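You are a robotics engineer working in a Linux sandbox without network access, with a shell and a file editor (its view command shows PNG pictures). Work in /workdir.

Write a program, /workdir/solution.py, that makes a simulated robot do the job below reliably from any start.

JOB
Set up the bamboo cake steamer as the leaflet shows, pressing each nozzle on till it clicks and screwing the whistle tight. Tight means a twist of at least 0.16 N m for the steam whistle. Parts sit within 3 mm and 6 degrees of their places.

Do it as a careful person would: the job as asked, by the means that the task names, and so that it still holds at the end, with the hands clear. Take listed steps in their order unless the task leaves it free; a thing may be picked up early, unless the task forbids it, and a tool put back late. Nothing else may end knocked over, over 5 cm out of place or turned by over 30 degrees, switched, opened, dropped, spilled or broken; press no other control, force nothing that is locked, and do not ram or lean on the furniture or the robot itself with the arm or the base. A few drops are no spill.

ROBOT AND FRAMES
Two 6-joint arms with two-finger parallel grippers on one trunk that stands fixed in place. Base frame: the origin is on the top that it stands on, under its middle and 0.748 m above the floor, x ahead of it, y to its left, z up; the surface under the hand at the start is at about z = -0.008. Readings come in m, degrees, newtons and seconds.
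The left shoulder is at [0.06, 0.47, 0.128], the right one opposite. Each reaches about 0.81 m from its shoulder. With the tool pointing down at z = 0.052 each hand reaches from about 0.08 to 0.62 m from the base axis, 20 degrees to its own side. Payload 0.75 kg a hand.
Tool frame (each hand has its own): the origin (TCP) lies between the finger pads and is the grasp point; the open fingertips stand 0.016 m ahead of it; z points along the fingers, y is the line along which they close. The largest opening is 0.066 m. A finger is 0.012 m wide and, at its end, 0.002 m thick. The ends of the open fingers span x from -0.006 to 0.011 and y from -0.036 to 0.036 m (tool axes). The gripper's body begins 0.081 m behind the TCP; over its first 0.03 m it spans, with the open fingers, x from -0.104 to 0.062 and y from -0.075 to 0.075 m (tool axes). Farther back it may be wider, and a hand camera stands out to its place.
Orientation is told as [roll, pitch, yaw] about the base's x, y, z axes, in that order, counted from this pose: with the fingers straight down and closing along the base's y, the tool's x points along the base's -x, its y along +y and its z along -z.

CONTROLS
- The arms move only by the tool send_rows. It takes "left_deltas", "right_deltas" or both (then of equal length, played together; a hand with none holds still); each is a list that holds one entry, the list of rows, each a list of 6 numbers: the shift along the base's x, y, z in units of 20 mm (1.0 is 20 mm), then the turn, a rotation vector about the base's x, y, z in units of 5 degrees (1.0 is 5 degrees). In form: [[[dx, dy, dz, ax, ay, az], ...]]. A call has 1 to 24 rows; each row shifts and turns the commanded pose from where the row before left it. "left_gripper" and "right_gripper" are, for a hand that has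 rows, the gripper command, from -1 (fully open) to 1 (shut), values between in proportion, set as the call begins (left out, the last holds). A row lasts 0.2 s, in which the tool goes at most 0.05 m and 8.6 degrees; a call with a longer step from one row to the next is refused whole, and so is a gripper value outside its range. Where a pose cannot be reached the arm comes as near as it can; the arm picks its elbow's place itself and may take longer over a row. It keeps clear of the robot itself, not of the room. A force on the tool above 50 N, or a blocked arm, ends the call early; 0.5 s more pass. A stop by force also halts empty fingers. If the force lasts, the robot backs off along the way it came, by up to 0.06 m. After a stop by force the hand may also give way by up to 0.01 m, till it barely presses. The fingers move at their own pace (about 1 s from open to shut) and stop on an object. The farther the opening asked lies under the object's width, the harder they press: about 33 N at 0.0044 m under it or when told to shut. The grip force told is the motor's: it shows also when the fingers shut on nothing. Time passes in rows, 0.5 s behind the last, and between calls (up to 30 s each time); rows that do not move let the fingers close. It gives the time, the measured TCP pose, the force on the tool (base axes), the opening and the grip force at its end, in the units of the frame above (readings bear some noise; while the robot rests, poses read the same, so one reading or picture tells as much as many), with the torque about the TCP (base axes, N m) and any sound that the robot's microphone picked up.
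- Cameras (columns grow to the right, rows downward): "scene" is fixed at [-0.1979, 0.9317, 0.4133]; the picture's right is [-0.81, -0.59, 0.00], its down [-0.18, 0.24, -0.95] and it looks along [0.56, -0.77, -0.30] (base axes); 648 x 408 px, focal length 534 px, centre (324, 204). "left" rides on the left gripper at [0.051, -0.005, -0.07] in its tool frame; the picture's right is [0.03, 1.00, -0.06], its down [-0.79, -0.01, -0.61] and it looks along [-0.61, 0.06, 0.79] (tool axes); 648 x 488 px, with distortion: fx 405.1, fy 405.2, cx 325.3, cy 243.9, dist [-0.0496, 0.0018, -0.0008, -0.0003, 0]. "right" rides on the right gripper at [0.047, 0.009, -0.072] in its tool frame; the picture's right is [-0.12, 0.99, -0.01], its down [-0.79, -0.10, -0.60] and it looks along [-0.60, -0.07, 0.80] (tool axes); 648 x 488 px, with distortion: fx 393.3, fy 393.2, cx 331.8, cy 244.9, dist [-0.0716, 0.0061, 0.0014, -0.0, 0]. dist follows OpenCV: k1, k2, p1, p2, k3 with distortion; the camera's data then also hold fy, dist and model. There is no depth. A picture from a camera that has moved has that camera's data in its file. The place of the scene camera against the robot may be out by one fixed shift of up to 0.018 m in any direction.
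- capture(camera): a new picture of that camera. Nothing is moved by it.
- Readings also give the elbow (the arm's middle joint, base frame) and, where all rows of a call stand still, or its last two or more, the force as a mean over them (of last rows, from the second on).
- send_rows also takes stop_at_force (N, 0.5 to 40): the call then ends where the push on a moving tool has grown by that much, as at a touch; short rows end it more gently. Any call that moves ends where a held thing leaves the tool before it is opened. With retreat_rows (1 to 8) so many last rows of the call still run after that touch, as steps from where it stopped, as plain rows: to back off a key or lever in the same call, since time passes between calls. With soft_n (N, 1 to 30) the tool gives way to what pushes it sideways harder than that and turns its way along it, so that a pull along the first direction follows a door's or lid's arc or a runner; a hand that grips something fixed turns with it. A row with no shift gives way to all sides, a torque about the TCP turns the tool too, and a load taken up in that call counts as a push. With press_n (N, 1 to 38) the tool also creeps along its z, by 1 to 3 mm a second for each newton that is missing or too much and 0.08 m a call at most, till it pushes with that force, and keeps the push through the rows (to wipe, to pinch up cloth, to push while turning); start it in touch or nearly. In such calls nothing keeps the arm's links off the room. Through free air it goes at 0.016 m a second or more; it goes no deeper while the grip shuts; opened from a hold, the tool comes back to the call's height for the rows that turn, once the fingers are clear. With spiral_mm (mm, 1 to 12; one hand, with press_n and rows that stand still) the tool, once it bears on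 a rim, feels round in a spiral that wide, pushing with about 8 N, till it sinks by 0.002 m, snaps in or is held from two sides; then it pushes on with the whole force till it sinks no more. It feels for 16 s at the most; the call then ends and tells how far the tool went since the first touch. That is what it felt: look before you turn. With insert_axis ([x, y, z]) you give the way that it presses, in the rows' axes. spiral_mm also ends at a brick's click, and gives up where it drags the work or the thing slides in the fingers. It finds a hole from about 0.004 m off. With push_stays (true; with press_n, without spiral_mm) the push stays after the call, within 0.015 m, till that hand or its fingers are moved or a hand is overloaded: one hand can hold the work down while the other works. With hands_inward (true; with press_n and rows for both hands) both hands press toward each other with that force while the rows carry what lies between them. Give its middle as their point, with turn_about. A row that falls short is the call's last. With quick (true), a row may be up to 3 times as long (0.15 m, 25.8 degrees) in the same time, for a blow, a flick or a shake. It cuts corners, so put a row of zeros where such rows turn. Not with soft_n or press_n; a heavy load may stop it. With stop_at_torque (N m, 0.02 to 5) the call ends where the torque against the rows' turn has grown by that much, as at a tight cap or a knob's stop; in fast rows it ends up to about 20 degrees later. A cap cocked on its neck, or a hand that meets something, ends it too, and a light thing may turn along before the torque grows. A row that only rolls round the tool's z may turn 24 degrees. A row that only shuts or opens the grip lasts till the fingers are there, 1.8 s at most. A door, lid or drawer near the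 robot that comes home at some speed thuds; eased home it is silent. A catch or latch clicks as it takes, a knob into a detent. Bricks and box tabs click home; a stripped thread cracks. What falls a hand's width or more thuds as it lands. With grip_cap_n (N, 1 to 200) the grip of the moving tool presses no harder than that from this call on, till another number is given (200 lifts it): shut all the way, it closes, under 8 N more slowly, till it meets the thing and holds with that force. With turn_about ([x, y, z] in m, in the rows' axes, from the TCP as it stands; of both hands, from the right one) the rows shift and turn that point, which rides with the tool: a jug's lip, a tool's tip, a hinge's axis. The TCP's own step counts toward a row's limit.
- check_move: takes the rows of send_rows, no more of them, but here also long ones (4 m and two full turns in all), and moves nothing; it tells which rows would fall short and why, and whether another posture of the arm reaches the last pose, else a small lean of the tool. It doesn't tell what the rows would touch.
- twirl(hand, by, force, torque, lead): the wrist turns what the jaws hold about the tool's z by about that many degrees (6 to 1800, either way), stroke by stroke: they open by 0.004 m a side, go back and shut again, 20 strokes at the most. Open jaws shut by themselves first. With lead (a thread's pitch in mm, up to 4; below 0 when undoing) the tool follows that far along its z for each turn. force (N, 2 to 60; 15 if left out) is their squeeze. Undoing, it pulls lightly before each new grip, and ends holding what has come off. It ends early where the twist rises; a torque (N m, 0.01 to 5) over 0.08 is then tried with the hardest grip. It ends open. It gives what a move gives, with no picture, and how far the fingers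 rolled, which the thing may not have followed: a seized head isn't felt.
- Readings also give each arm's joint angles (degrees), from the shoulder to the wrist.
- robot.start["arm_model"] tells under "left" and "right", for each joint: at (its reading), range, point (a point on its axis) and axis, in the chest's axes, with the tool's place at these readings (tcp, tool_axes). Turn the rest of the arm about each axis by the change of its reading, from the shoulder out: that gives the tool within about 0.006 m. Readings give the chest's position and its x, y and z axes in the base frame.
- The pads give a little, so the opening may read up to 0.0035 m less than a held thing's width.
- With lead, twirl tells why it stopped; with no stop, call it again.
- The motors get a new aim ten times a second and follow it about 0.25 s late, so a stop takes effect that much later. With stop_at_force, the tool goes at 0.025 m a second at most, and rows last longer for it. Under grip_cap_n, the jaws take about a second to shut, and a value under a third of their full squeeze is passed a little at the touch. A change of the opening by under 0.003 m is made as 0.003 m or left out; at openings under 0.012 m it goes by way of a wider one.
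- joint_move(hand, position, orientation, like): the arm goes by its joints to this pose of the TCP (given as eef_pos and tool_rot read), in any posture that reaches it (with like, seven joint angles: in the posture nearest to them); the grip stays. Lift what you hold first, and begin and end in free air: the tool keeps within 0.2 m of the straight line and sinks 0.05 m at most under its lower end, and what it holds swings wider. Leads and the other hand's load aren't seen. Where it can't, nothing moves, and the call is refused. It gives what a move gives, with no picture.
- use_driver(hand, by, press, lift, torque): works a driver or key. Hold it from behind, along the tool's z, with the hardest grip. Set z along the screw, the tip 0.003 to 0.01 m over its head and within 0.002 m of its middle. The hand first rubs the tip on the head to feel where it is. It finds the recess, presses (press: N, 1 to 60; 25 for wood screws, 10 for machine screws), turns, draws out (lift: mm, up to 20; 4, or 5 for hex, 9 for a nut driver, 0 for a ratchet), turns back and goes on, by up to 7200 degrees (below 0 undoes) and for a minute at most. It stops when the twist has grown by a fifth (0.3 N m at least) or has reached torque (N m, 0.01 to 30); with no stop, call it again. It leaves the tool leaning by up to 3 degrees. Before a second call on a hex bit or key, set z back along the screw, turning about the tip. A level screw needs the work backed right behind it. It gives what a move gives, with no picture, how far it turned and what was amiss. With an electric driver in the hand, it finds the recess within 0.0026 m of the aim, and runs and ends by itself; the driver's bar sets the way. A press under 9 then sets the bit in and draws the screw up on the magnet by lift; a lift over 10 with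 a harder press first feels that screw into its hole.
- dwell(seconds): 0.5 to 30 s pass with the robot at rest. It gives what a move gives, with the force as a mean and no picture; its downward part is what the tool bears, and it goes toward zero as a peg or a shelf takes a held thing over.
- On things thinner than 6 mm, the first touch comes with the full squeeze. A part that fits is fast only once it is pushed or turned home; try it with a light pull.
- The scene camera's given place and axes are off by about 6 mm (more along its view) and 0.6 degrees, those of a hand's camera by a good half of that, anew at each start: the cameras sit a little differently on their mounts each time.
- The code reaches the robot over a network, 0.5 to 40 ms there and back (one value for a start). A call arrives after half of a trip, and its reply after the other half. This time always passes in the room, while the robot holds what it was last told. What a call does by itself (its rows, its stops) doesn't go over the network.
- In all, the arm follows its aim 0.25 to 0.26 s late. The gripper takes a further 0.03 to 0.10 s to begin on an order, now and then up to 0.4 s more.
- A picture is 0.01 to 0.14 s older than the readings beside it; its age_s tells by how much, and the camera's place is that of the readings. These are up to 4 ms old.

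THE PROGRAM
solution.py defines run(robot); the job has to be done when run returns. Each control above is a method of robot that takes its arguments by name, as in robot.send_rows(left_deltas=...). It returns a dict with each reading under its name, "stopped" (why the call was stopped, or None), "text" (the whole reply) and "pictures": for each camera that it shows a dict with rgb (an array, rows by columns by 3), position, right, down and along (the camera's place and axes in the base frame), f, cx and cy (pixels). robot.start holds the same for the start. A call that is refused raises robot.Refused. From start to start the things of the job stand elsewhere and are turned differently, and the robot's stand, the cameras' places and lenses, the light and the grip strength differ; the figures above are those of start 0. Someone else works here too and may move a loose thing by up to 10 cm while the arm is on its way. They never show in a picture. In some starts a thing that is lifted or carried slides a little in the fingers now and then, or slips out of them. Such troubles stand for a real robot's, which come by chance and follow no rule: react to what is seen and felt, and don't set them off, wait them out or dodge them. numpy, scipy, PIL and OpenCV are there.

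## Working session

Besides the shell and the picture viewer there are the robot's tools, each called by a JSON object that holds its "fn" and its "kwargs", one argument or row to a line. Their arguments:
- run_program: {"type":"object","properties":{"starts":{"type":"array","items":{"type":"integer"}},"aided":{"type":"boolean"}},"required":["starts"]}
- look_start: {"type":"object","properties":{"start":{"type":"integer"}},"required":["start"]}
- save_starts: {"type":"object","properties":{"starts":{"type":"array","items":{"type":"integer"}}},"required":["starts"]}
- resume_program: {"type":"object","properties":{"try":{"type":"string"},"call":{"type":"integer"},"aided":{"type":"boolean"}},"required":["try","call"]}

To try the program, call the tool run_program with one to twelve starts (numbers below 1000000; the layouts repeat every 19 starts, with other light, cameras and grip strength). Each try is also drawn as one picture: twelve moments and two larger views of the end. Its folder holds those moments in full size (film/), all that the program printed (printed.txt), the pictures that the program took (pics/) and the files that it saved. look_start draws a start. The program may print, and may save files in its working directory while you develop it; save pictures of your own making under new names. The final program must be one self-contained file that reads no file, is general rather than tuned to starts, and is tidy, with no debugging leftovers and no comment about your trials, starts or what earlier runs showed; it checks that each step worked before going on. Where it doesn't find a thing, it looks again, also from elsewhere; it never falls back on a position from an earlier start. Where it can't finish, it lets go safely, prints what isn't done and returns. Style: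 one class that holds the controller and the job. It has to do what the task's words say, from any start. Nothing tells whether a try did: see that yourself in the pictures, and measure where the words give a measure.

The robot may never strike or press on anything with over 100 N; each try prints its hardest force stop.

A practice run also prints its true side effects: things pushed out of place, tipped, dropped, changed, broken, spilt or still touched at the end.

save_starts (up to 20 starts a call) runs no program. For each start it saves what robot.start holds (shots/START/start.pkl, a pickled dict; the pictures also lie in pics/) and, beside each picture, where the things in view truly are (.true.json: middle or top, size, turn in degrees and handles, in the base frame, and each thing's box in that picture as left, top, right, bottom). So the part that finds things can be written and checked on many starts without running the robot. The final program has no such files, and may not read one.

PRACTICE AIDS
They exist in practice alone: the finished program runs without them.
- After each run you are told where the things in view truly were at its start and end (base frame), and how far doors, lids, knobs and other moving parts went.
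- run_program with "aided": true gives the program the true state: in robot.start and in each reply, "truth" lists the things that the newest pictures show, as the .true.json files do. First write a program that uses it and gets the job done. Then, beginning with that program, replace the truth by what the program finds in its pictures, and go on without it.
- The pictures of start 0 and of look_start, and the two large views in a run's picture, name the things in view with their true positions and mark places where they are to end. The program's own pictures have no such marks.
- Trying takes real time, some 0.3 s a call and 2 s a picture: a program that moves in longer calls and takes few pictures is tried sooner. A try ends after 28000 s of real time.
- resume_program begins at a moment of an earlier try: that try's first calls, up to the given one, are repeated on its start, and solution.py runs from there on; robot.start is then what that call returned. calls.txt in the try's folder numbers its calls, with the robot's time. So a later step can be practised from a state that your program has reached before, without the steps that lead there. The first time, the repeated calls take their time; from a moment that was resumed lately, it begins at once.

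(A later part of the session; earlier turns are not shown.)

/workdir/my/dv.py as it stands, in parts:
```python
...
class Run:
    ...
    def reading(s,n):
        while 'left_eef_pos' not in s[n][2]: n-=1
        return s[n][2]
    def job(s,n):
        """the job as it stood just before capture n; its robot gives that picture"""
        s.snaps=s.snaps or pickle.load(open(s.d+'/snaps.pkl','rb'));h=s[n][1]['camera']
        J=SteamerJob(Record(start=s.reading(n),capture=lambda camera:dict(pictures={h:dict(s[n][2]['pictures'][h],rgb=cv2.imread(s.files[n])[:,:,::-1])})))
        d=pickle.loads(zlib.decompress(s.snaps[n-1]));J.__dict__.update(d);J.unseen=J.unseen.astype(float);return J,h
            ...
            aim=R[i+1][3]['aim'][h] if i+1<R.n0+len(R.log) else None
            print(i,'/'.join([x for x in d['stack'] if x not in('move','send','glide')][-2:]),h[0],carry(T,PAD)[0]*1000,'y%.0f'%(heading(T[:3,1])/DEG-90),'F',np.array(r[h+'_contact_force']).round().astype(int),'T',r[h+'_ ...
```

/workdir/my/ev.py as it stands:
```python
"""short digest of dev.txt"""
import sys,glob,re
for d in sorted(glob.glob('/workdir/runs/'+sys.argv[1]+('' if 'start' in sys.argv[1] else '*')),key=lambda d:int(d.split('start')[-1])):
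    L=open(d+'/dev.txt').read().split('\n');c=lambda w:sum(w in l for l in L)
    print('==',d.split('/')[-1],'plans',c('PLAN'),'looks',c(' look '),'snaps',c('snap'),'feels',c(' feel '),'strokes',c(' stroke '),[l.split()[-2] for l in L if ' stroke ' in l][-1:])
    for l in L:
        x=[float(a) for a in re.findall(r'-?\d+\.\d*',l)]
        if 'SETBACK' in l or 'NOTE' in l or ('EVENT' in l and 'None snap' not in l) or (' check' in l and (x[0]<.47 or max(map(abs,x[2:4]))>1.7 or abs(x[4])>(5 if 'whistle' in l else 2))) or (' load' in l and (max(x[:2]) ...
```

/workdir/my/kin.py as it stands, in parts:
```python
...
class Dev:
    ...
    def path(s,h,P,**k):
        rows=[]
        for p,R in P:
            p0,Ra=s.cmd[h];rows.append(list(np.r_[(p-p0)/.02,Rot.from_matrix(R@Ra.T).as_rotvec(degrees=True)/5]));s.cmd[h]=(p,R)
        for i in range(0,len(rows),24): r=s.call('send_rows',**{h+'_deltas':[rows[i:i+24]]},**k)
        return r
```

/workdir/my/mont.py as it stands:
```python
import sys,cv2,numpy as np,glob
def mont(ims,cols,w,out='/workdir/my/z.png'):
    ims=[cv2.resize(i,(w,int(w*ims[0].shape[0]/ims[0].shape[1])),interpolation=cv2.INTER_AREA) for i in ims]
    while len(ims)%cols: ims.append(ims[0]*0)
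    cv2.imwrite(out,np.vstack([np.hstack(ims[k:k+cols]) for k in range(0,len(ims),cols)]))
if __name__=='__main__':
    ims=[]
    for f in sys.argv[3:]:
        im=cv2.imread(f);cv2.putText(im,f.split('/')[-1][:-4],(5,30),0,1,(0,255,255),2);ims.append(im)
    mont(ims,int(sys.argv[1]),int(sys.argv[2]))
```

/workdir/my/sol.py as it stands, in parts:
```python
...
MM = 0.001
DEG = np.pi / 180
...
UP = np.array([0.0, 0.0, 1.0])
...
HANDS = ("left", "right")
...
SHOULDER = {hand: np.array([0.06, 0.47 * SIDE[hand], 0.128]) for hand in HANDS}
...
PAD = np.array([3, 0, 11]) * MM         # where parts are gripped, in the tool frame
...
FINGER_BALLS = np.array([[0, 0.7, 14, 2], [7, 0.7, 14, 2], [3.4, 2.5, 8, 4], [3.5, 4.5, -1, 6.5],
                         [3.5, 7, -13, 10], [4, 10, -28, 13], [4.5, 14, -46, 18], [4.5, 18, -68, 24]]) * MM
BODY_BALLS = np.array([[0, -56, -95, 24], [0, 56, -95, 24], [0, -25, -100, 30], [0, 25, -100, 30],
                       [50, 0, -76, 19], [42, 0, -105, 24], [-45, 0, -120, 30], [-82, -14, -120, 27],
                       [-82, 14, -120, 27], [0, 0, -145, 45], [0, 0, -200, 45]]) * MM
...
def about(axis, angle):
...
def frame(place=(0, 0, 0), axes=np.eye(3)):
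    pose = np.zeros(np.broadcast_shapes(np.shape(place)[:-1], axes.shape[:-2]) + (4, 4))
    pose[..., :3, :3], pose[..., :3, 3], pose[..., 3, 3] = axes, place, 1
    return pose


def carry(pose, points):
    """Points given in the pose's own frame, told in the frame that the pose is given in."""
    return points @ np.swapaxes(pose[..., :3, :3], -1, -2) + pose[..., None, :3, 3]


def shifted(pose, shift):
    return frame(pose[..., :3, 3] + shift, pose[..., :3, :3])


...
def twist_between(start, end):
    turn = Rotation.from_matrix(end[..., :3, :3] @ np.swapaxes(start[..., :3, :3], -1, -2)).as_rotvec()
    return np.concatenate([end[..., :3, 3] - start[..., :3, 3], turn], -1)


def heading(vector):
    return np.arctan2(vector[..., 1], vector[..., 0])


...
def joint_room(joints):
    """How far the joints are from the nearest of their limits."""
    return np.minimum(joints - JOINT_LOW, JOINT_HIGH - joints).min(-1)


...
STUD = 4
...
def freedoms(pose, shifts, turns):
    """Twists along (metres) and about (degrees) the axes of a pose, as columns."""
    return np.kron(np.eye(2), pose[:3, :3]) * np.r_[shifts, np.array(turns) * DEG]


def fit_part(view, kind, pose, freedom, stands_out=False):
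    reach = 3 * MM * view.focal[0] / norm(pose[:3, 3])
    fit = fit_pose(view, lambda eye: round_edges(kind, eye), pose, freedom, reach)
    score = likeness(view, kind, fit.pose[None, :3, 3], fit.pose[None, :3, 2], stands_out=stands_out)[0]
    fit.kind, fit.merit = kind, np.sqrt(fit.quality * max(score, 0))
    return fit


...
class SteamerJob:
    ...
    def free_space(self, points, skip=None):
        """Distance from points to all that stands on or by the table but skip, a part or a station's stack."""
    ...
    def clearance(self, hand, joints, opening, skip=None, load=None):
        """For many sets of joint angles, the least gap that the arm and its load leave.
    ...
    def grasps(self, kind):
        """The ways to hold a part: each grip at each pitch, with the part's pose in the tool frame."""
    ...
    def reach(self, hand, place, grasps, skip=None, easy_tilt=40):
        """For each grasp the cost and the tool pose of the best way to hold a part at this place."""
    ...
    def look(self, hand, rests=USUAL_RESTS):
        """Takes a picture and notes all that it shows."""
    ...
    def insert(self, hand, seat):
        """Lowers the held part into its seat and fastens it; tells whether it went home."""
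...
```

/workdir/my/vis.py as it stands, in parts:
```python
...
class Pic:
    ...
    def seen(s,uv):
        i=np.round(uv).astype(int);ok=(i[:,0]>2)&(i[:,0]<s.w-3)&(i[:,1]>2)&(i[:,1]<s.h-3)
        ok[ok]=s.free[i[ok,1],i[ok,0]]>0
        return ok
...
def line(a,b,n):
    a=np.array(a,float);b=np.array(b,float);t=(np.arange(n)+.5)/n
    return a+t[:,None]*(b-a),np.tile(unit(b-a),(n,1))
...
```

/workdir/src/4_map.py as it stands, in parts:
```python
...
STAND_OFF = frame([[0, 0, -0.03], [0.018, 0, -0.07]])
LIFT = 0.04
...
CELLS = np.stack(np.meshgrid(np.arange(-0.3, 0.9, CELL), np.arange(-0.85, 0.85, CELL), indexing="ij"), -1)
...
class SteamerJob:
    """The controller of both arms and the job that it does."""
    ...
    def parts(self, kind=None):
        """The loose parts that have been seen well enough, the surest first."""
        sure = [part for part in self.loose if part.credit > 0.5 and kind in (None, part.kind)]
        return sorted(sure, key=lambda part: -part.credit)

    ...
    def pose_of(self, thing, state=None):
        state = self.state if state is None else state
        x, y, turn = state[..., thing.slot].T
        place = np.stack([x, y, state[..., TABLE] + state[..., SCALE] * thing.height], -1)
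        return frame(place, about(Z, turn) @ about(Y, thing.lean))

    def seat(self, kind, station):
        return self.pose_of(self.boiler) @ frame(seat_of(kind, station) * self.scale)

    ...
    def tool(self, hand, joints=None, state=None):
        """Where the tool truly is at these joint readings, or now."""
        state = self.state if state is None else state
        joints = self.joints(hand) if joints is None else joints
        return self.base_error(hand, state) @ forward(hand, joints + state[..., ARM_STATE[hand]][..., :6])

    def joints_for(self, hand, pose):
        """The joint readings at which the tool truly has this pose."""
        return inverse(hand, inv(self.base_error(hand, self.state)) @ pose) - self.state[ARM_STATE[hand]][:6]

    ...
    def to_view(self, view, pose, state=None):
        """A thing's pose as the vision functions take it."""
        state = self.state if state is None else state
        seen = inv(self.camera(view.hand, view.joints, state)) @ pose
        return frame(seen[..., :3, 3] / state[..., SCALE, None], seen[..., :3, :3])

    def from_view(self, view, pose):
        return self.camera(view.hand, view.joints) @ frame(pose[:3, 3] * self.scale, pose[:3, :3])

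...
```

{"fn": "run_program", "kwargs": {
  "starts": [4,8,0,1,2,3],
  "aided": true
}}

```text
start 4: the program ran to its end; ended at 1254 s after 685 calls; force stops 1, the hardest at 50 N; side effects: none; picture: runs/021_start4/film.png
truly, at the start (base frame, m): cake boiler middle [0.404, -0.13, 0.039], turned 88.0 degrees; bamboo tube middle [0.204, -0.283, 0.028], turned -169.0 degrees; tube lid middle [0.382, -0.38, 0.009], turned 67.0 degrees; bamboo tube middle [0.201, 0.361, 0.028], turned -49.0 degrees; tube strainer middle [0.283, 0.373, 0.016], turned 164.0 degrees; tube lid middle [0.286, -0.354, 0.009], turned 172.0 degrees; bamboo tube middle [0.363, 0.183, 0.028], turned 137.0 degrees; tube strainer middle [0.279, 0.294, 0.016], turned 97.0 degrees; tube lid middle [0.485, -0.356, 0.009], turned 132.0 degrees; bamboo tube middle [0.602, -0.473, 0.028], turned -47.0 degrees; tube strainer middle [0.652, -0.321, 0.016], turned 146.0 degrees; tube lid middle [0.065, -0.321, 0.009], turned 67.0 degrees; steam nozzle middle [0.477, 0.292, 0.007], turned 161.0 degrees; steam nozzle middle [0.239, 0.134, 0.007], turned 37.0 degrees; steam nozzle middle [0.122, 0.062, 0.007], turned -139.0 degrees; steam whistle middle [0.536, 0.369, 0.007], turned -169.0 degrees
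truly, at the end (base frame, m): cake boiler middle [0.404, -0.13, 0.039], turned 88.0 degrees; bamboo tube middle [0.204, -0.283, 0.028], turned -169.0 degrees; tube strainer middle [0.26, -0.135, 0.016], turned 148.0 degrees; tube lid middle [0.382, -0.38, 0.009], turned 67.0 degrees; bamboo tube middle [0.201, 0.361, 0.028], turned -49.0 degrees; tube strainer middle [0.283, 0.373, 0.016], turned 164.0 degrees; tube lid middle [0.286, -0.354, 0.009], turned 172.0 degrees; bamboo tube middle [0.363, 0.183, 0.028], turned 137.0 degrees; tube strainer middle [0.279, 0.294, 0.016], turned 97.0 degrees; bamboo tube middle [0.602, -0.473, 0.028], turned -47.0 degrees; tube lid middle [0.065, -0.321, 0.009], turned 67.0 degrees; steam nozzle middle [0.406, -0.059, 0.078], turned -94.0 degrees; steam nozzle middle [0.401, -0.248, 0.077], turned 80.0 degrees; steam nozzle middle [0.402, -0.185, 0.077], turned -79.0 degrees; steam nozzle middle [0.404, -0.122, 0.077], turned -124.0 degrees; steam whistle middle [0.408, 0.0, 0.1], turned 89.0 degrees
the whistle is tightened to 0.44 N m
trying again: the fingers missed the nozzle
trying again: the nozzle isn't where it was
trying again: the nozzle isn't where it was
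trying again: the nozzle doesn't sit right
trying again: the nozzle doesn't go home
trying again: the right arm was stopped: stopped in row 21 (right hand): the force on the tool passed its limit at 50 N (the readings are from after the stop); the commanded pose is now the measured one
trying again: no nozzle is to be seen
trying again: no nozzle is to be seen
trying again: no arm can take the nozzle where it lies
trying again: no arm can take the nozzle where it lies
trying again: no arm can take the nozzle where it lies
trying again: no arm can take the nozzle where it lies
giving up, as no arm can take the nozzle where it lies. Not done: fitting 1 x nozzle, fitting 4 x tube, fitting 4 x strainer, fitting 4 x lid
calls 685 cpu 217

start 8: the program ran to its end; ended at 718 s after 566 calls; force stops 0; side effects: none; picture: runs/021_start8/film.png
truly, at the start (base frame, m): cake boiler middle [0.394, 0.003, 0.039], turned -89.0 degrees; bamboo tube middle [0.36, 0.238, 0.027], turned 29.0 degrees; bamboo tube middle [0.566, 0.527, 0.027], turned 40.0 degrees; tube strainer middle [0.056, -0.09, 0.014], turned 112.0 degrees; tube lid middle [0.543, -0.337, 0.006], turned 25.0 degrees; bamboo tube middle [0.462, 0.394, 0.027], turned 115.0 degrees; tube strainer middle [0.199, 0.322, 0.014], turned 155.0 degrees; tube lid middle [0.22, 0.035, 0.006], turned 116.0 degrees; bamboo tube middle [0.429, 0.283, 0.027], turned -83.0 degrees; tube strainer middle [0.198, -0.332, 0.014], turned 179.0 degrees; steam nozzle middle [0.372, 0.385, 0.004], turned -108.0 degrees; steam nozzle middle [0.658, 0.374, 0.004], turned -113.0 degrees; steam nozzle middle [0.593, 0.38, 0.004], turned 3.0 degrees; steam whistle middle [0.354, -0.258, 0.004], turned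 7.0 degrees; leaflet middle [0.612, 0.02, 0.121], turned -99.0 degrees
truly, at the end (base frame, m): cake boiler middle [0.395, 0.004, 0.039], turned -89.0 degrees; bamboo tube middle [0.396, -0.075, 0.117], turned -3.0 degrees; tube lid middle [0.394, 0.063, 0.16], turned -118.0 degrees; bamboo tube middle [0.394, 0.132, 0.117], turned -19.0 degrees; tube lid middle [0.396, -0.075, 0.16], turned 41.0 degrees; bamboo tube middle [0.394, 0.062, 0.117], turned 87.0 degrees; tube lid middle [0.394, 0.132, 0.16], turned 178.0 degrees; bamboo tube middle [0.395, -0.005, 0.117], turned -111.0 degrees; tube lid middle [0.396, -0.005, 0.16], turned -30.0 degrees; steam nozzle middle [0.393, 0.132, 0.081], turned -137.0 degrees; steam nozzle middle [0.395, -0.006, 0.081], turned -159.0 degrees; steam nozzle middle [0.394, 0.063, 0.081], turned -26.0 degrees; steam nozzle middle [0.396, -0.075, 0.081], turned -61.0 degrees; steam whistle middle [0.396, -0.139, 0.106], turned 98.0 degrees
the whistle is tightened to 0.67 N m
trying again: the fingers missed the lid
trying again: the lid isn't where it was
the steamer is set up
calls 566 cpu 74

start 0: the program ran to its end; ended at 860 s after 638 calls; force stops 0; side effects: none; picture: runs/021_start0/film.png
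truly, at the start (base frame, m): cake boiler middle [0.419, -0.066, 0.036], turned 72.0 degrees; bamboo tube middle [0.463, 0.398, 0.025], turned 150.0 degrees; tube strainer middle [0.195, -0.468, 0.013], turned -14.0 degrees; tube lid middle [0.556, 0.25, 0.006], turned -112.0 degrees; bamboo tube middle [0.228, 0.316, 0.025], turned -1.0 degrees; tube strainer middle [0.263, -0.311, 0.013], turned -42.0 degrees; tube lid middle [0.628, 0.329, 0.006], turned -24.0 degrees; bamboo tube middle [0.325, 0.199, 0.025], turned -71.0 degrees; tube strainer middle [0.287, -0.435, 0.013], turned 30.0 degrees; tube lid middle [0.362, -0.265, 0.006], turned 145.0 degrees; bamboo tube middle [0.335, 0.511, 0.025], turned -152.0 degrees; tube strainer middle [0.123, -0.02, 0.013], turned 17.0 degrees; tube lid middle [0.229, 0.047, 0.006], turned -167.0 degrees; steam nozzle middle [0.195, -0.005, 0.003], turned -177.0 degrees; steam nozzle middle [0.134, -0.243, 0.003], turned 115.0 degrees; steam nozzle middle [0.463, 0.32, 0.003], turned 30.0 degrees
truly, at the end (base frame, m): cake boiler middle [0.419, -0.066, 0.036], turned 72.0 degrees; bamboo tube middle [0.422, -0.057, 0.108], turned 73.0 degrees; tube lid middle [0.423, -0.057, 0.148], turned -178.0 degrees; bamboo tube middle [0.402, -0.118, 0.108], turned -47.0 degrees; tube lid middle [0.443, 0.003, 0.148], turned -59.0 degrees; bamboo tube middle [0.383, -0.18, 0.108], turned -105.0 degrees; tube lid middle [0.383, -0.18, 0.148], turned -24.0 degrees; bamboo tube middle [0.442, 0.003, 0.108], turned 113.0 degrees; tube lid middle [0.402, -0.118, 0.148], turned 161.0 degrees; steam nozzle middle [0.422, -0.058, 0.075], turned 148.0 degrees; steam nozzle middle [0.402, -0.119, 0.075], turned 84.0 degrees; steam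 nozzle middle [0.442, 0.003, 0.075], turned 145.0 degrees; steam nozzle middle [0.382, -0.179, 0.075], turned 8.0 degrees; steam whistle middle [0.461, 0.059, 0.098], turned 15.0 degrees
the whistle is tightened to 0.54 N m
trying again: the tube isn't where it was
the steamer is set up
calls 638 cpu 96

start 1: the program ran to its end; ended at 1013 s after 649 calls; force stops 1, the hardest at 285 N; side effects: none; picture: runs/021_start1/film.png
truly, at the start (base frame, m): cake boiler middle [0.395, -0.026, 0.044], turned -93.0 degrees; bamboo tube middle [0.638, 0.284, 0.033], turned 55.0 degrees; tube strainer middle [0.283, -0.217, 0.019], turned 63.0 degrees; tube lid middle [0.325, 0.225, 0.011], turned 46.0 degrees; bamboo tube middle [0.264, 0.309, 0.033], turned 157.0 degrees; tube strainer middle [0.151, 0.072, 0.019], turned -143.0 degrees; tube lid middle [0.286, -0.427, 0.011], turned -109.0 degrees; bamboo tube middle [0.339, -0.353, 0.033], turned -107.0 degrees; tube strainer middle [0.454, 0.457, 0.019], turned -155.0 degrees; tube lid middle [0.284, 0.043, 0.011], turned 28.0 degrees; bamboo tube middle [0.268, -0.343, 0.033], turned 106.0 degrees; tube strainer middle [0.55, -0.338, 0.019], turned -65.0 degrees; tube lid middle [0.196, 0.004, 0.011], turned -125.0 degrees; steam nozzle middle [0.23, -0.094, 0.008], turned -73.0 degrees; steam nozzle middle [0.162, -0.218, 0.008], turned -57.0 degrees; steam nozzle middle [0.438, -0.353, 0.008], turned -43.0 degrees
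truly, at the end (base frame, m): cake boiler middle [0.395, -0.026, 0.044], turned -93.0 degrees; bamboo tube middle [0.638, 0.284, 0.033], turned 55.0 degrees; tube strainer middle [0.283, -0.217, 0.019], turned 63.0 degrees; bamboo tube middle [0.264, 0.309, 0.033], turned 157.0 degrees; tube strainer middle [0.151, 0.072, 0.019], turned -143.0 degrees; tube lid middle [0.286, -0.427, 0.011], turned -109.0 degrees; bamboo tube middle [0.339, -0.353, 0.033], turned -107.0 degrees; tube strainer middle [0.454, 0.457, 0.019], turned -155.0 degrees; tube lid middle [0.284, 0.043, 0.011], turned 28.0 degrees; bamboo tube middle [0.268, -0.343, 0.033], turned 106.0 degrees; tube lid middle [0.196, 0.004, 0.011], turned -125.0 degrees; steam nozzle middle [0.348, -0.146, 0.088], turned -167.0 degrees; steam nozzle middle [0.259, -0.108, 0.008], turned 14.0 degrees; steam nozzle middle [0.271, -0.034, 0.008], turned -29.0 degrees; steam nozzle middle [0.391, -0.107, 0.088], turned 52.0 degrees; steam whistle middle [0.388, -0.173, 0.114], turned 2.0 degrees
trying again: the whistle didn't stay as it was set down
the whistle is tightened to 0.45 N m
trying again: the nozzle doesn't sit right
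trying again: the nozzle doesn't go home
trying again: the nozzle doesn't go home
trying again: the nozzle doesn't go home
trying again: the right arm was stopped: stopped in row 19 (right hand): the force on the tool passed its limit at 285 N (the readings are from after the stop); the commanded pose is now the measured one
trying again: the nozzle slipped out of the fingers
giving up, as the nozzle doesn't go home. Not done: fitting 4 x nozzle, fitting 4 x tube, fitting 4 x strainer, fitting 4 x lid
calls 649 cpu 77

start 2: the program ran to its end; ended at 67 s after 58 calls; force stops 0; side effects: none; picture: runs/021_start2/film.png
truly, at the start (base frame, m): cake boiler middle [0.368, 0.019, 0.042], turned -82.0 degrees; bamboo tube middle [0.126, 0.207, 0.031], turned 12.0 degrees; tube strainer middle [0.368, 0.229, 0.019], turned 42.0 degrees; tube lid middle [0.534, -0.465, 0.011], turned -128.0 degrees; bamboo tube middle [0.565, 0.347, 0.031], turned -120.0 degrees; tube strainer middle [0.374, 0.536, 0.019], turned -152.0 degrees; tube lid middle [0.142, -0.112, 0.011], turned 14.0 degrees; bamboo tube middle [0.467, -0.244, 0.031], turned 84.0 degrees; tube strainer middle [0.236, 0.335, 0.019], turned 58.0 degrees; tube lid middle [0.241, 0.012, 0.011], turned 175.0 degrees; bamboo tube middle [0.486, -0.076, 0.031], turned -85.0 degrees; tube strainer middle [0.386, -0.385, 0.019], turned -82.0 degrees; tube lid middle [0.468, -0.321, 0.011], turned -120.0 degrees; steam nozzle middle [0.538, -0.37, 0.008], turned -89.0 degrees; steam nozzle middle [0.268, -0.358, 0.008], turned 77.0 degrees; steam nozzle middle [0.228, 0.228, 0.008], turned 177.0 degrees
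truly, at the end (base frame, m): cake boiler middle [0.368, 0.019, 0.042], turned -82.0 degrees; bamboo tube middle [0.126, 0.207, 0.031], turned 12.0 degrees; tube strainer middle [0.368, 0.229, 0.019], turned 42.0 degrees; tube lid middle [0.534, -0.465, 0.011], turned -128.0 degrees; bamboo tube middle [0.565, 0.347, 0.031], turned -120.0 degrees; tube strainer middle [0.374, 0.536, 0.019], turned -152.0 degrees; tube lid middle [0.142, -0.112, 0.011], turned 14.0 degrees; bamboo tube middle [0.467, -0.244, 0.031], turned 84.0 degrees; tube strainer middle [0.236, 0.335, 0.019], turned 58.0 degrees; tube lid middle [0.241, 0.012, 0.011], turned 175.0 degrees; tube strainer middle [0.386, -0.385, 0.019], turned -82.0 degrees; tube lid middle [0.468, -0.321, 0.011], turned -120.0 degrees; steam nozzle middle [0.538, -0.37, 0.008], turned -89.0 degrees; steam nozzle middle [0.268, -0.358, 0.008], turned 77.0 degrees; steam nozzle middle [0.228, 0.228, 0.008], turned 177.0 degrees; steam nozzle middle [0.274, -0.133, 0.008], turned -117.0 degrees
trying again: no arm can take the whistle where it lies
trying again: no arm can take the whistle where it lies
trying again: no arm can take the whistle where it lies
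trying again: no arm can take the whistle where it lies
trying again: no arm can take the whistle where it lies
trying again: no arm can take the whistle where it lies
giving up, as no arm can take the whistle where it lies. Not done: fitting 1 x whistle, fitting 4 x nozzle, fitting 4 x tube, fitting 4 x strainer, fitting 4 x lid, tightening
calls 58 cpu 85

start 3: the program ran to its end; ended at 915 s after 694 calls; force stops 0; side effects: none; picture: runs/021_start3/film.png
truly, at the start (base frame, m): cake boiler middle [0.321, -0.04, 0.041], turned -103.0 degrees; bamboo tube middle [0.355, 0.391, 0.03], turned 86.0 degrees; tube strainer middle [0.078, -0.144, 0.016], turned -151.0 degrees; tube lid middle [0.356, 0.181, 0.008], turned -24.0 degrees; bamboo tube middle [0.18, 0.003, 0.03], turned -133.0 degrees; tube strainer middle [0.112, 0.308, 0.016], turned -50.0 degrees; tube lid middle [0.18, -0.218, 0.008], turned -91.0 degrees; bamboo tube middle [0.439, -0.347, 0.03], turned 34.0 degrees; tube strainer middle [0.075, 0.114, 0.016], turned 49.0 degrees; tube lid middle [0.383, -0.249, 0.008], turned -170.0 degrees; bamboo tube middle [0.235, -0.265, 0.03], turned 35.0 degrees; tube strainer middle [0.427, -0.065, 0.016], turned 122.0 degrees; tube lid middle [0.219, 0.346, 0.008], turned 170.0 degrees; steam nozzle middle [0.328, -0.382, 0.005], turned -37.0 degrees; steam nozzle middle [0.19, -0.449, 0.005], turned 94.0 degrees; steam nozzle middle [0.194, -0.121, 0.005], turned -88.0 degrees
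truly, at the end (base frame, m): cake boiler middle [0.321, -0.04, 0.041], turned -103.0 degrees; bamboo tube middle [0.35, 0.089, 0.122], turned 60.0 degrees; tube lid middle [0.335, 0.021, 0.166], turned -5.0 degrees; bamboo tube middle [0.335, 0.02, 0.122], turned -111.0 degrees; tube lid middle [0.32, -0.048, 0.167], turned -88.0 degrees; bamboo tube middle [0.303, -0.118, 0.122], turned 6.0 degrees; tube lid middle [0.304, -0.117, 0.166], turned 141.0 degrees; bamboo tube middle [0.319, -0.048, 0.123], turned 82.0 degrees; tube lid middle [0.351, 0.089, 0.166], turned 137.0 degrees; steam nozzle middle [0.303, -0.118, 0.085], turned -7.0 degrees; steam nozzle middle [0.319, -0.049, 0.086], turned 137.0 degrees; steam nozzle middle [0.335, 0.02, 0.085], turned -42.0 degrees; steam nozzle middle [0.351, 0.09, 0.085], turned -112.0 degrees; steam whistle middle [0.288, -0.183, 0.111], turned 23.0 degrees
trying again: the whistle slipped out of the fingers
trying again: there is no clear way for the left arm
trying again: the whistle didn't stay as it was set down
the whistle is tightened to 0.41 N m
trying again: the fingers missed the nozzle
trying again: the nozzle isn't where it was
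the steamer is set up
calls 694 cpu 96
```

```bash
cd /workdir; python my/ev.py 021
```

```text
== 021_start0 plans 24 looks 77 snaps 4 feels 3 strokes 7 ['140']
[303] check nozzle m0.72 q0.83 [ 0.1 0.2 2.1 -0.3 -0.2 -0. ]
[305] SETBACK the tube isn't where it was
[470] check strainer m0.33 q0.37 [2.2 0.5 0.3 0. 0. 0. ]
[533] check strainer m0.42 q0.41 [ 0. 0.6 -0.5 0.4 1.2 -0. ]
== 021_start1 plans 10 looks 67 snaps 1 feels 39 strokes 6 ['240']
[79] SETBACK the whistle didn't stay as it was set down
[131] check whistle m0.73 q0.73 [-0.9 -1.7 5.9 0.2 -0.4 0. ]
[135] check whistle m0.83 q0.84 [-0.4 -0.3 5.9 -0. 0.4 0. ]
[137] check whistle m0.70 q0.71 [-0.5 -0.4 5.1 -0.1 -0.4 -0. ]
[247] check nozzle m0.72 q0.74 [-0.1 -0.4 2.7 -1.5 1.3 0. ]
[249] check nozzle m0.81 q0.80 [-0. 0. 3.1 -1.7 1.3 0. ]
[251] check nozzle m0.83 q0.83 [-0.3 -0.2 3. -1.7 1.4 0. ]
[251] SETBACK the nozzle doesn't sit right
[328] SETBACK the nozzle doesn't go home
[411] SETBACK the nozzle doesn't go home
[493] SETBACK the nozzle doesn't go home
[531] load m0.40 0.80 [ 3.4 -0. -2.6 -0. 1. 0. ] w 30.4/32.1 tilt 0
[536] EVENT stopped in row 19 (right hand): the force on the tool passed its limit at 285 N (the readings are from after the stop); the commanded pose is now the measured
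[537] SETBACK the right arm was stopped: stopped in row 19 (right hand): the force on the tool passed its limit at 285 N (the readings are from after the stop); the comma
[540] load m0.54 0.82 [ -2.4 0.1 3.6 -0. -17.5 0. ] w 30.4/32.1 tilt 1
[564] EVENT stopped in row 15 (right hand): the held thing left the tool; the commanded pose is now the measured one None
[566] SETBACK the nozzle slipped out of the fingers
[636] SETBACK the nozzle doesn't go home
== 021_start2 plans 0 looks 0 snaps 0 feels 0 strokes 0 []
[58] SETBACK no arm can take the whistle where it lies
[58] SETBACK no arm can take the whistle where it lies
[58] SETBACK no arm can take the whistle where it lies
[58] SETBACK no arm can take the whistle where it lies
[58] SETBACK no arm can take the whistle where it lies
[58] SETBACK no arm can take the whistle where it lies
[58] SETBACK no arm can take the whistle where it lies
== 021_start3 plans 23 looks 72 snaps 4 feels 4 strokes 8 ['240']
[67] EVENT stopped in row 5 (left hand): the held thing left the tool; the commanded pose is now the measured one None
[69] SETBACK the whistle slipped out of the fingers
[97] SETBACK there is no clear way for the left arm
[108] SETBACK the whistle didn't stay as it was set down
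[150] check whistle m0.60 q0.72 [-0.3 -0.4 5.2 0.1 0.1 0. ]
[286] SETBACK the fingers missed the nozzle
[288] SETBACK the nozzle isn't where it was
[356] check nozzle m0.73 q0.74 [-0.2 -0.4 2.2 -1.9 1.3 -0. ]
[561] check strainer m0.37 q0.29 [-0.5 0.7 0.3 0.1 0. 0. ]
== 021_start4 plans 11 looks 133 snaps 4 feels 13 strokes 10 ['135']
[203] SETBACK the fingers missed the nozzle
[205] SETBACK the nozzle isn't where it was
[207] SETBACK the nozzle isn't where it was
[258] check nozzle m0.86 q0.88 [-0.2 -0. 2.6 -2.8 -0.7 0. ]
[260] check nozzle m0.73 q0.82 [-0.3 0.4 2.9 -3. -0.7 -0. ]
[262] check nozzle m0.78 q0.86 [-0.2 0.4 2.7 -3. -0.8 -0. ]
[262] SETBACK the nozzle doesn't sit right
[338] SETBACK the nozzle doesn't go home
[425] EVENT stopped in row 21 (right hand): the force on the tool passed its limit at 50 N (the readings are from after the stop); the commanded pose is now the measured 
[426] SETBACK the right arm was stopped: stopped in row 21 (right hand): the force on the tool passed its limit at 50 N (the readings are from after the stop); the comman
[538] SETBACK no nozzle is to be seen
[616] SETBACK no nozzle is to be seen
[684] SETBACK no arm can take the nozzle where it lies
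[684] SETBACK no arm can take the nozzle where it lies
[684] SETBACK no arm can take the nozzle where it lies
[684] SETBACK no arm can take the nozzle where it lies
[684] SETBACK no arm can take the nozzle where it lies
== 021_start8 plans 22 looks 64 snaps 4 feels 2 strokes 4 ['240']
[539] SETBACK the fingers missed the lid
[541] SETBACK the lid isn't where it was
```

```bash
cd /workdir && cat > my/tr.py <<'E'
"""tr.py run name from to : truth changes of things of that name"""
import sys;sys.path.insert(0,'/workdir/my')
from dv import *
R=Run(sys.argv[1]);seen=set();a,b=int(sys.argv[3]),int(sys.argv[4]);out=[]
for i in range(R.n0,min(b+1,R.n0+len(R.log))):
    for t in R[i][2].get('truth') or []:
        if sys.argv[2] in t['name']:
            c=(*np.round(np.array(t['centre'])*1000).astype(int).tolist(),t.get('tilt'))
            if c not in seen and i>=a: out.append('%d:%s'%(i,' '.join(map(str,c))))
            seen.add(c)
print(' | '.join(out))
E
python my/tr.py 021_start1 nozzle 225 252; python my/dv.py t 021_start1 222 246 | cut -c1-110; python my/tr.py 021_start4 nozzle 244 262; python my/dv.py t 021_start4 244 257 | cut -c1-110; grep -h 'check nozzle' runs/021*/dev.txt | cut -c19-80 | tr -s ' '
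```

```text
231:320 -577 45 0 | 232:390 -106 139 0 | 233:392 -106 123 0 | 235:391 -106 109 0 | 236:392 -106 103 0 | 237:392 -107 97 1 | 238:391 -107 95 1 | 239:391 -107 94 1 | 240:391 -107 92 2 | 243:391 -107 89 2
222 withdraw/set_grip r [ 383.6 -179.    91.7] y-259 F [-3 -4 -1] T 0.0 w45.4 0  
223 tighten/withdraw r [ 387.1 -196.1  161.4] y-259 F [ 0  0 -2] T -0.04 w45.4 0  
224 capture
225 pick/travel r [ 296.7 -573.7   86.6] y-30 F [ 4 -1 -1] T -0.02 w50.2 0  
226 capture
227 supply/pick r [ 313.5 -582.8   46.8] y-30 F [0 1 1] T 0.01 w42.2 0  
228 supply/pick r [ 313.1 -584.5   23.1] y-30 F [0 0 2] T 0.01 w42.2 0  
229 pick/settle r [ 314.7 -585.1   16.8] y-30 F [0 0 2] T 0.04 w42.2 0  
230 pick/set_grip r [ 314.5 -584.9   16. ] y-30 F [0 0 3] T 0.01 w30.7 32  
231 supply/pick r [ 311.  -584.    52.9] y-30 F [ 0  0 -4] T 0.0 w30.7 33  
232 bring/travel r [ 387.1 -112.7  146.5] y42 F [0 0 0] T 0.03 w30.7 32  
233 fit/bring r [ 388.8 -112.4  130.4] y41 F [0 0 1] T 0.05 w30.7 32  
234 capture
235 fit/insert r [ 388.  -112.7  116.9] y41 F [1 1 1] T 0.0 w30.7 32  
236 insert/settle r [ 389.3 -113.2  111. ] y41 F [0 1 1] T -0.02 w30.7 33  
237 insert/lower r [ 389.4 -113.3  104.8] y41 F [2 1 2] T 0.04 w30.7 32  
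238 insert/lower r [ 388.6 -113.6  102.7] y42 F [0 1 3] T -0.02 w30.7 33  
239 insert/lower r [ 388.6 -113.6  101.2] y42 F [1 0 6] T 0.03 w30.7 33  
240 insert/lower r [ 388.9 -113.1   99.6] y41 F [ 1  0 10] T 0.0 w30.7 32  
241 lower/bear r [ 389.  -113.1   99.7] y41 F [-2 -4  5] T 0.03 w30.7 33  
242 press/bear r [ 389.  -113.1   99.6] y41 F [-1 -3  6] T 0.01 w30.7 33  
243 press/bear r [ 388.7 -113.4   96.3] y41 F [-2 -2 14] T 0.0 w30.7 33  {'heard': 'snap'}
244 press/relax r [ 388.6 -113.6   96.4] y41 F [-3 -2 -5] T 0.0 w30.7 32  
245 withdraw/set_grip r [ 388.3 -112.6   96.4] y41 F [ 1  1 -1] T 0.06 w42.6 0  
246 fit/withdraw r [ 375.9 -123.4  160.3] y41 F [ 0  2 -2] T -0.04 w42.6 0  
245:406 -60 102 0 | 246:405 -59 92 0 | 247:405 -60 87 0 | 248:405 -59 86 0 | 249:406 -59 83 0 | 252:406 -59 82 0 | 253:406 -58 81 1 | 254:406 -58 78 3
244 capture
245 fit/insert l [404.4 -59.2 108.2] y-257 F [ 7 -7  1] T -0.02 w27.2 33  
246 insert/settle l [403.4 -58.7  97.9] y-257 F [ 6 -8 -1] T -0.01 w27.2 32  
247 insert/lower l [403.5 -59.3  92.6] y-257 F [ 4 -7  0] T -0.03 w27.2 33  
248 insert/lower l [403.4 -59.1  91.4] y-256 F [ 3 -5  2] T -0.04 w27.2 33  
249 insert/lower l [404.3 -58.5  88.5] y-256 F [ 2 -2 10] T -0.08 w27.2 32  
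250 lower/bear l [404.3 -58.4  88.7] y-256 F [-1  0 -3] T -0.05 w27.2 33  
251 press/bear l [404.1 -58.6  88.4] y-256 F [-2  2  6] T 0.02 w27.2 33  
252 press/bear l [403.8 -58.3  87.1] y-256 F [ 0 -2 15] T 0.03 w27.2 33  
253 press/bear l [403.6 -58.6  86. ] y-256 F [ 0 -3 21] T 0.02 w27.2 33  
254 press/bear l [403.3 -57.9  82.5] y-256 F [  7 -10  32] T -0.06 w27.2 33  {'heard': 'snap'}
255 press/relax l [403.8 -57.   83.6] y-256 F [-4  5 -8] T -0.01 w27.2 33  
256 withdraw/set_grip l [404.3 -58.3  88.7] y-256 F [-3  3 -2] T 0.04 w38.2 0  
257 fit/withdraw l [402.7 -51.9 161.5] y-256 F [-5  6 -3] T 0.01 w38.2 0  
e m0.77 q0.76 [-0.1 -0.2 1.1 -0.1 0.3 -0. ]
e m0.67 q0.67 [-0.2 -0.1 0.7 0. 0.1 -0. ]
e m0.70 q0.68 [-0.3 -0.2 1. -0. 0.5 -0. ]
e m0.72 q0.83 [ 0.1 0.2 2.1 -0.3 -0.2 -0. ]
e m0.72 q0.74 [-0.1 -0.4 2.7 -1.5 1.3 0. ]
e m0.81 q0.80 [-0. 0. 3.1 -1.7 1.3 0. ]
e m0.83 q0.83 [-0.3 -0.2 3. -1.7 1.4 0. ]
e m0.73 q0.77 [-0. -0.4 1.4 -0.2 0.6 -0. ]
e m0.73 q0.74 [-0.2 -0.4 2.2 -1.9 1.3 -0. ]
e m0.74 q0.71 [-0.3 -0.6 1.1 -0.9 0.6 -0. ]
e m0.71 q0.77 [-0.2 0.2 1.4 0. -0.1 -0. ]
e m0.72 q0.74 [-0.1 -0.3 0.9 -0. -0.1 0. ]
e m0.86 q0.88 [-0.2 -0. 2.6 -2.8 -0.7 0. ]
e m0.73 q0.82 [-0.3 0.4 2.9 -3. -0.7 -0. ]
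e m0.78 q0.86 [-0.2 0.4 2.7 -3. -0.8 -0. ]
e m0.74 q0.71 [-0.5 0.2 1. -0.1 -0.1 0. ]
e m0.73 q0.71 [-0.3 0. 0.6 0. 0. -0. ]
e m0.76 q0.78 [-0.1 -0.5 0.7 0.2 -0.1 0. ]
e m0.73 q0.70 [-0. 0.3 0.5 0. -0.1 -0. ]
e m0.70 q0.68 [-0.1 0.1 0.3 0.1 0.2 0. ]
e m0.75 q0.70 [-0.1 0.1 0.2 0.1 0.1 0. ]
```

```bash
cd /workdir && python my/tr.py 021_start4 nozzle 255 700 | tr '|' '\n' | grep ' 7[78] '; cat > my/nz.py <<'E'
import sys;sys.path.insert(0,'/workdir/my')
from dv import *
for name in sys.argv[1:]:
  for d in sorted(glob.glob('runs/'+name+'*')):
    R=Run(d.split('/')[-1])
    for i in range(R.n0+1,R.n0+len(R.log)):
        if R[i][2].get('heard')=='snap' and 'press' in R[i][3]['stack']:
            c=next(j for j in range(i,i+20) if R[j][0]=='capture');b=next(j for j in range(i,0,-1) if R[j][0]=='capture');s=next(j for j in range(i,0,-1) if 'press' not in R[j][3]['stack'])
            J,h=R.job(c);v=J.look(h)
            def T(n): J.reading=R.reading(n);return J.tool(h)
            st=min(range(4),key=lambda s:norm((J.seat('nozzle',s)-T(i))[:2,3]));seat=J.seat('nozzle',st);seen=J.to_view(v,seat)
            f=fit_part(v,'nozzle',seen,freedoms(seen,[3*MM]*3,[8,8,0]));e=twist_between(seat,J.from_view(v,f.pose))
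            A=about(Z,heading(T(s)[:3,1])-np.pi/2);pad=lambda n:(carry(T(n),PAD)[0]-seat[:3,3])@A*1000
            tr=min([t for t in R[c][2].get('truth') or [] if 'nozzle' in t['name']],key=lambda t:norm(t['centre']-seat[:3,3]),default={})
            rad=(T(s)[:3,3]-SHOULDER[h])@A
            print(d[5:].replace('_start','/'),i,h[0],'r%.2f az%4.0f'%(norm(rad[:2]),heading(rad)/DEG),'pitch%3.0f'%(np.arcsin((T(s)[:3,2]@A)[0])/DEG),'F%3.0f'%R[i][2][h+'_contact_force'][2],'true',tr.get('tilt'),'tilt',(e[3:]@A/DEG)[:2],'z%.1f'%(e[2]*1000),'toolturn',(twist_between(T(b),T(s))[3:]@A/DEG)[:2],(twist_between(T(b),T(i))[3:]@A/DEG)[:2],'pad',pad(s)[:2],pad(i)[:2])
E
python my/nz.py 019 021 | tr -s ' '
```

```text
 283:406 -58 78 2 
 294:406 -59 78 1 
 298:406 -59 77 0 
 386:402 -185 77 0 
 454:406 -59 78 0 
 458:404 -122 77 0
019/4 131 r r0.41 az 5 pitch 0 F 29 true 0 tilt [0. 0.2] z1.1 toolturn [ 0.3 -0.3] [0.1 0.3] pad [-0.9 0.3] [-1.3 -0.1]
019/4 208 l r0.62 az-160 pitch-21 F 27 true 1 tilt [0.5 0. ] z0.9 toolturn [0. 1.1] [-0.1 0.7] pad [0.1 0.7] [0.2 1. ]
019/8 242 r r0.52 az -11 pitch 0 F 26 true 0 tilt [ 0.2 -0. ] z0.5 toolturn [-0.4 -1. ] [ 0.1 -0.3] pad [ 1.2 -0.8] [ 1.2 -0.2]
019/8 274 l r0.48 az -1 pitch 0 F 32 true 0 tilt [-0.1 0. ] z0.4 toolturn [0.4 0.3] [0.1 0.9] pad [-0.2 0.4] [-0.1 0.4]
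019/8 316 l r0.53 az -6 pitch 0 F 23 true 0 tilt [-0. 0.] z0.1 toolturn [ 0.2 -0.6] [0. 0.] pad [-0.6 -0.2] [-0.7 -0.3]
019/8 360 l r0.59 az 4 pitch 15 F 23 true 0 tilt [-0.2 0.1] z0.2 toolturn [-0.1 -3.9] [-0.3 -2.7] pad [ 4.9 -0.7] [ 1.9 -0. ]
021/0 216 r r0.44 az -14 pitch-15 F 39 true 0 tilt [0.2 0.3] z1.2 toolturn [-0.1 -0.1] [0.1 0.3] pad [1.7 0.5] [1.3 0.5]
021/0 242 r r0.49 az 4 pitch 0 F 28 true 0 tilt [0.1 0. ] z0.8 toolturn [ 0.1 -0.4] [ 0.1 -0.1] pad [0.5 0.4] [0.1 0.5]
021/0 264 r r0.55 az 7 pitch 0 F 18 true 0 tilt [0.3 0.4] z1.0 toolturn [-0. -0.6] [ 0.1 -0.2] pad [0.8 0.4] [0.2 0.7]
021/0 299 l r0.60 az-136 pitch-20 F 25 true 0 tilt [-0.2 0.2] z2.1 toolturn [-0.5 0.8] [-0.6 0.5] pad [-0.2 0.1] [0.1 0.6]
021/1 243 r r0.49 az 6 pitch 0 F 14 true 2 tilt [-0.3 2. ] z2.7 toolturn [ 0.2 -0. ] [0.1 0.3] pad [0.7 0.4] [0.3 0.3]
021/3 320 r r0.43 az -36 pitch -0 F 22 true 1 tilt [0.6 0.2] z1.4 toolturn [-0.3 -0.4] [0. 0.2] pad [ 1.5 -0.2] [0.6 0.2]
021/3 352 r r0.50 az -4 pitch -0 F 20 true 2 tilt [0.3 2.3] z2.2 toolturn [0.5 0.2] [0.6 0.3] pad [1.5 0.4] [0.6 0.1]
021/3 387 r r0.57 az -2 pitch 10 F 22 true 1 tilt [0.1 1. ] z1.1 toolturn [-0. -0.9] [ 0.2 -0.3] pad [ 2.2 -0.2] [0.1 0.2]
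021/3 416 l r0.48 az -10 pitch 0 F 17 true 1 tilt [ 0.1 -0.1] z1.4 toolturn [-0.1 -0.7] [ 0. -0.] pad [1.1 0. ] [0.8 0.2]
021/4 229 r r0.41 az -40 pitch -5 F 34 true 0 tilt [-0.1 -0. ] z1.0 toolturn [-0.1 0.1] [0.3 0.7] pad [0.2 0.2] [-0.4 0.1]
021/4 254 l r0.62 az-160 pitch-20 F 32 true 3 tilt [-0. 3.] z2.7 toolturn [0.1 0.7] [-0.3 -0. ] pad [ 0.1 -0.2] [0.8 0.7]
021/4 386 r r0.45 az 56 pitch 5 F 26 true 0 tilt [-0.1 -0.1] z1.1 toolturn [-0.2 -0.3] [-0.6 -0.2] pad [0.2 0.2] [0.5 0.2]
021/4 458 r r0.49 az 32 pitch 0 F 28 true 0 tilt [0. 0.] z0.6 toolturn [ 0.1 -0.2] [-0.2 0.2] pad [1.2 0.3] [-0.2 0.2]
021/8 195 r r0.52 az -26 pitch 15 F 30 true 0 tilt [-0.1 -0.2] z0.7 toolturn [-0.3 -0.7] [ 0. -0.2] pad [0.9 0.3] [-0.2 0.3]
021/8 219 l r0.48 az -1 pitch 0 F 18 true 0 tilt [-0. -0.] z0.5 toolturn [-0.4 -0.4] [-0.4 -0.1] pad [ 0.8 -0.2] [ 0.2 -0.1]
021/8 246 l r0.53 az -6 pitch 1 F 26 true 0 tilt [-0.1 0.2] z0.3 toolturn [-0. -0.6] [-0.1 -0.1] pad [ 1.3 -0.2] [ 0.1 -0. ]
021/8 272 l r0.58 az 5 pitch 10 F 25 true 0 tilt [-0. 0.2] z0.2 toolturn [ 0.1 -0.3] [-0.2 0.4] pad [0.3 0.4] [-0.5 0.1]
```

```bash
cd /workdir && cat >> my/dv.py <<'E'
def snap(R,tag,n=None):
    S=pickle.load(open(R.d+'/snaps.pkl','rb'));k=[k for k in S if isinstance(k,tuple) and k[0]==tag and n in(None,k[1])][-1]
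    J=SteamerJob(Record(start=R.reading(k[1])));J.__dict__.update(pickle.loads(zlib.decompress(S[k])));J.unseen=J.unseen.astype(float);return J
def drawmap(J,k=600):
    im=np.zeros((int(1.0*k),int(1.5*k),3),np.uint8);px=lambda p:(int((.75-p[1])*k),int((.85-p[0])*k))
    P=np.insert(CELLS,2,J.table+.005,-1);f=J.free_space(P)
    for c,b,g in zip(CELLS.reshape(-1,2),J.bare.ravel(),f.ravel()):
        if b or g<0: cv2.circle(im,px(c),2,(160,160,160) if g<0 else (40,60,110),-1)
    for p in J.loose:
        Q=J.pose_of(p);cv2.putText(im,'%s%.1f'%(p.kind[0],p.credit),px(Q[:3,3]),0,.5,(0,255,255),1);cv2.line(im,px(Q[:3,3]),px(Q[:3,3]+.04*Q[:3,2]),(0,255,0),2)
    cv2.circle(im,px(J.seat('stud',STUD)[:3,3]),4,(0,0,255),-1)
    return im
E
python - <<'E'
import sys;sys.path.insert(0,'/workdir/my')
from dv import *
R=Run('021_start2');J=snap(R,'end');cv2.imwrite('/workdir/my/z.png',drawmap(J));p=J.parts('whistle')[0];print(J.state[p.slot]*[1000,1000,1/DEG],p.lean/DEG)
G=J.grasps('whistle')
for h in HANDS:
    c,t=J.reach(h,J.pose_of(p),G,skip=p);print(h,[(i,round(x,1)) for i,x in enumerate(c.tolist()) if x<99][:30])
    c,t=J.reach(h,J.seat('whistle',STUD),G,skip=J.stacks[STUD],easy_tilt=15);print(h,[(i,round(x,1)) for i,x in enumerate(c.tolist()) if x<99][:12])
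E
python my/tr.py 021_start2 whistle 0 60
```

```text
[ 460.    99.7 -266.7] 96.0
left []
left [(24, 16.7), (25, 14.1), (26, 11.7), (27, 9.5), (28, 7.6), (29, 6.0), (30, 5.2), (42, 4.8), (43, 5.7), (44, 7.3), (45, 9.3), (46, 11.5)]
right []
right [(24, 16.6), (25, 13.9), (26, 11.6), (27, 9.4), (28, 7.5), (29, 5.8), (30, 4.3), (31, 3.0), (32, 2.0), (33, 1.2), (34, 0.6), (35, 0.2)]
```

View /workdir/my/z.png

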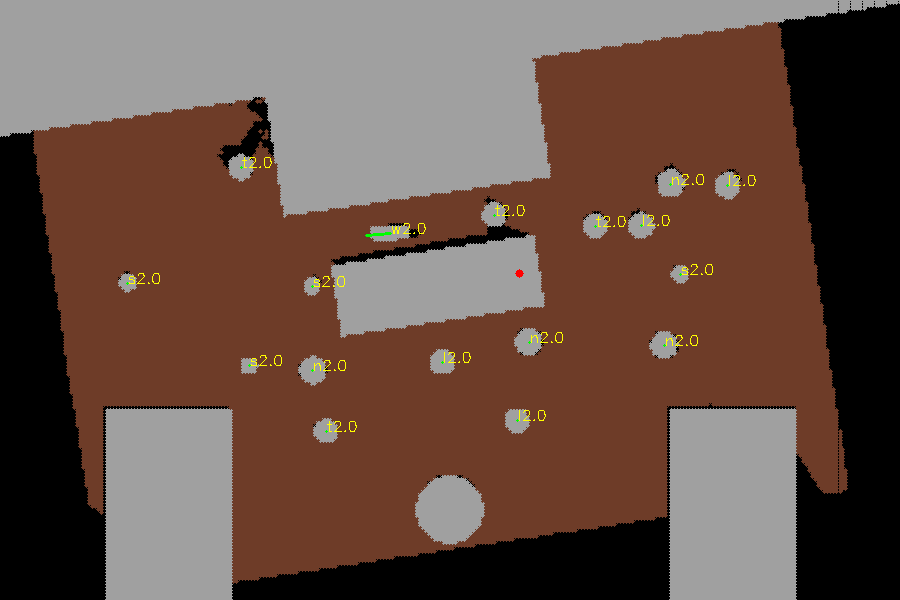

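```bash
cd /workdir && cat > my/wg.py <<'E'
import sys;sys.path.insert(0,'/workdir/my')
from dv import *
R=Run('021_start2');J=snap(R,'end');p=J.parts('whistle')[0];G=J.grasps('whistle');place=J.pose_of(p)
print(J.scale,J.table,(inv(J.pose_of(J.boiler))@place)[:3,3]*1000,(inv(J.room.leaflet)@place)[:3,3]*1000)
rolls = frame(axes=about(Z, np.arange(0, 360, 5) * DEG))
tools = place @ rolls @ inv(np.array([g.grasp for g in G]))[:, None]
for h in HANDS:
    out=[]
    for i,j in zip(*np.nonzero((tools[...,2,2]<-.4)&(abs(tools[...,2,1])<.4))):
        P=tools[i,j];q=J.joints_for(h,np.array([P,*P@STAND_OFF,shifted(P,LIFT*UP)]));room=joint_room(q).min()
        if room>0:
            out.append((J.clearance(h,q,G[i].opening,p).min(),i,j,room,P,q))
    for g,i,j,room,P,q in sorted(out,key=lambda o:-o[0])[:6]+sorted([o for o in out if abs(o[4][2,1])<.01],key=lambda o:-o[0])[:4]:
        fin=FINGER_BALLS+[0,G[i].opening/2,0,0];B=np.vstack([fin,fin*[1,-1,1,1],BODY_BALLS]);gaps=J.free_space(carry(P,B[:,:3]),p)-B[:,3]
        print(h,i,'gap %.1f room %.0f tilt %.0f side %.0f'%(g*1000,room/DEG,np.arccos(-P[2,2])/DEG,np.arcsin(P[2,1])/DEG),'raw %.1f'%(gaps.min()*1000),B[gaps.argmin()]*1000)
E
python my/wg.py
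```

```text
1.038422725840274 -0.0038175025724860086 [-66.   97.9 -62.1] [-57.3  53.8  12.3]
left 78 gap 3.1 room 22 tilt 15 side -10 raw 1.8 [  4.5 -31.4 -46.   18. ]
left 112 gap 2.9 room 23 tilt 15 side 10 raw 1.6 [  4.5  31.4 -46.   18. ]
left 79 gap 2.7 room 24 tilt 19 side -10 raw 2.1 [  4.5 -31.4 -46.   18. ]
left 77 gap 2.7 room 19 tilt 12 side -10 raw 1.4 [  4.5 -31.4 -46.   18. ]
left 113 gap 2.4 room 18 tilt 12 side 10 raw 1.2 [  4.5  31.4 -46.   18. ]
left 111 gap 2.3 room 25 tilt 19 side 10 raw 1.9 [  4.5  31.4 -46.   18. ]
left 113 gap -7.9 room 26 tilt 6 side 0 raw -9.2 [  4.5  31.4 -46.   18. ]
left 77 gap -8.0 room 26 tilt 6 side 0 raw -8.9 [  4.5 -31.4 -46.   18. ]
left 76 gap -8.1 room 23 tilt 1 side 0 raw -9.4 [  4.5 -31.4 -46.   18. ]
left 112 gap -8.4 room 29 tilt 11 side 0 raw -8.8 [  4.5  31.4 -46.   18. ]
right 63 gap -20.2 room 1 tilt 39 side 5 raw -20.1 [  4.5  39.8 -68.   24. ]
right 64 gap -21.6 room 0 tilt 45 side 10 raw -21.6 [  4.5  39.8 -68.   24. ]
right 11 gap -22.1 room 1 tilt 29 side 5 raw -23.4 [  4.5 -35.8 -46.   18. ]
right 65 gap -22.2 room 0 tilt 50 side 15 raw -19.7 [  4.5  39.8 -68.   24. ]
right 62 gap -22.9 room 6 tilt 34 side -5 raw -23.6 [  4.5  35.8 -46.   18. ]
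right 63 gap -23.4 room 5 tilt 39 side 0 raw -23.4 [  4.5  39.8 -68.   24. ]
right 63 gap -23.4 room 5 tilt 39 side 0 raw -23.4 [  4.5  39.8 -68.   24. ]
right 10 gap -24.4 room 3 tilt 34 side 0 raw -21.3 [ -82.   14. -120.   27.]
right 64 gap -28.1 room 8 tilt 44 side 0 raw -28.0 [  4.5  39.8 -68.   24. ]
right 65 gap -32.5 room 9 tilt 49 side 0 raw -32.5 [  4.5  39.8 -68.   24. ]
```

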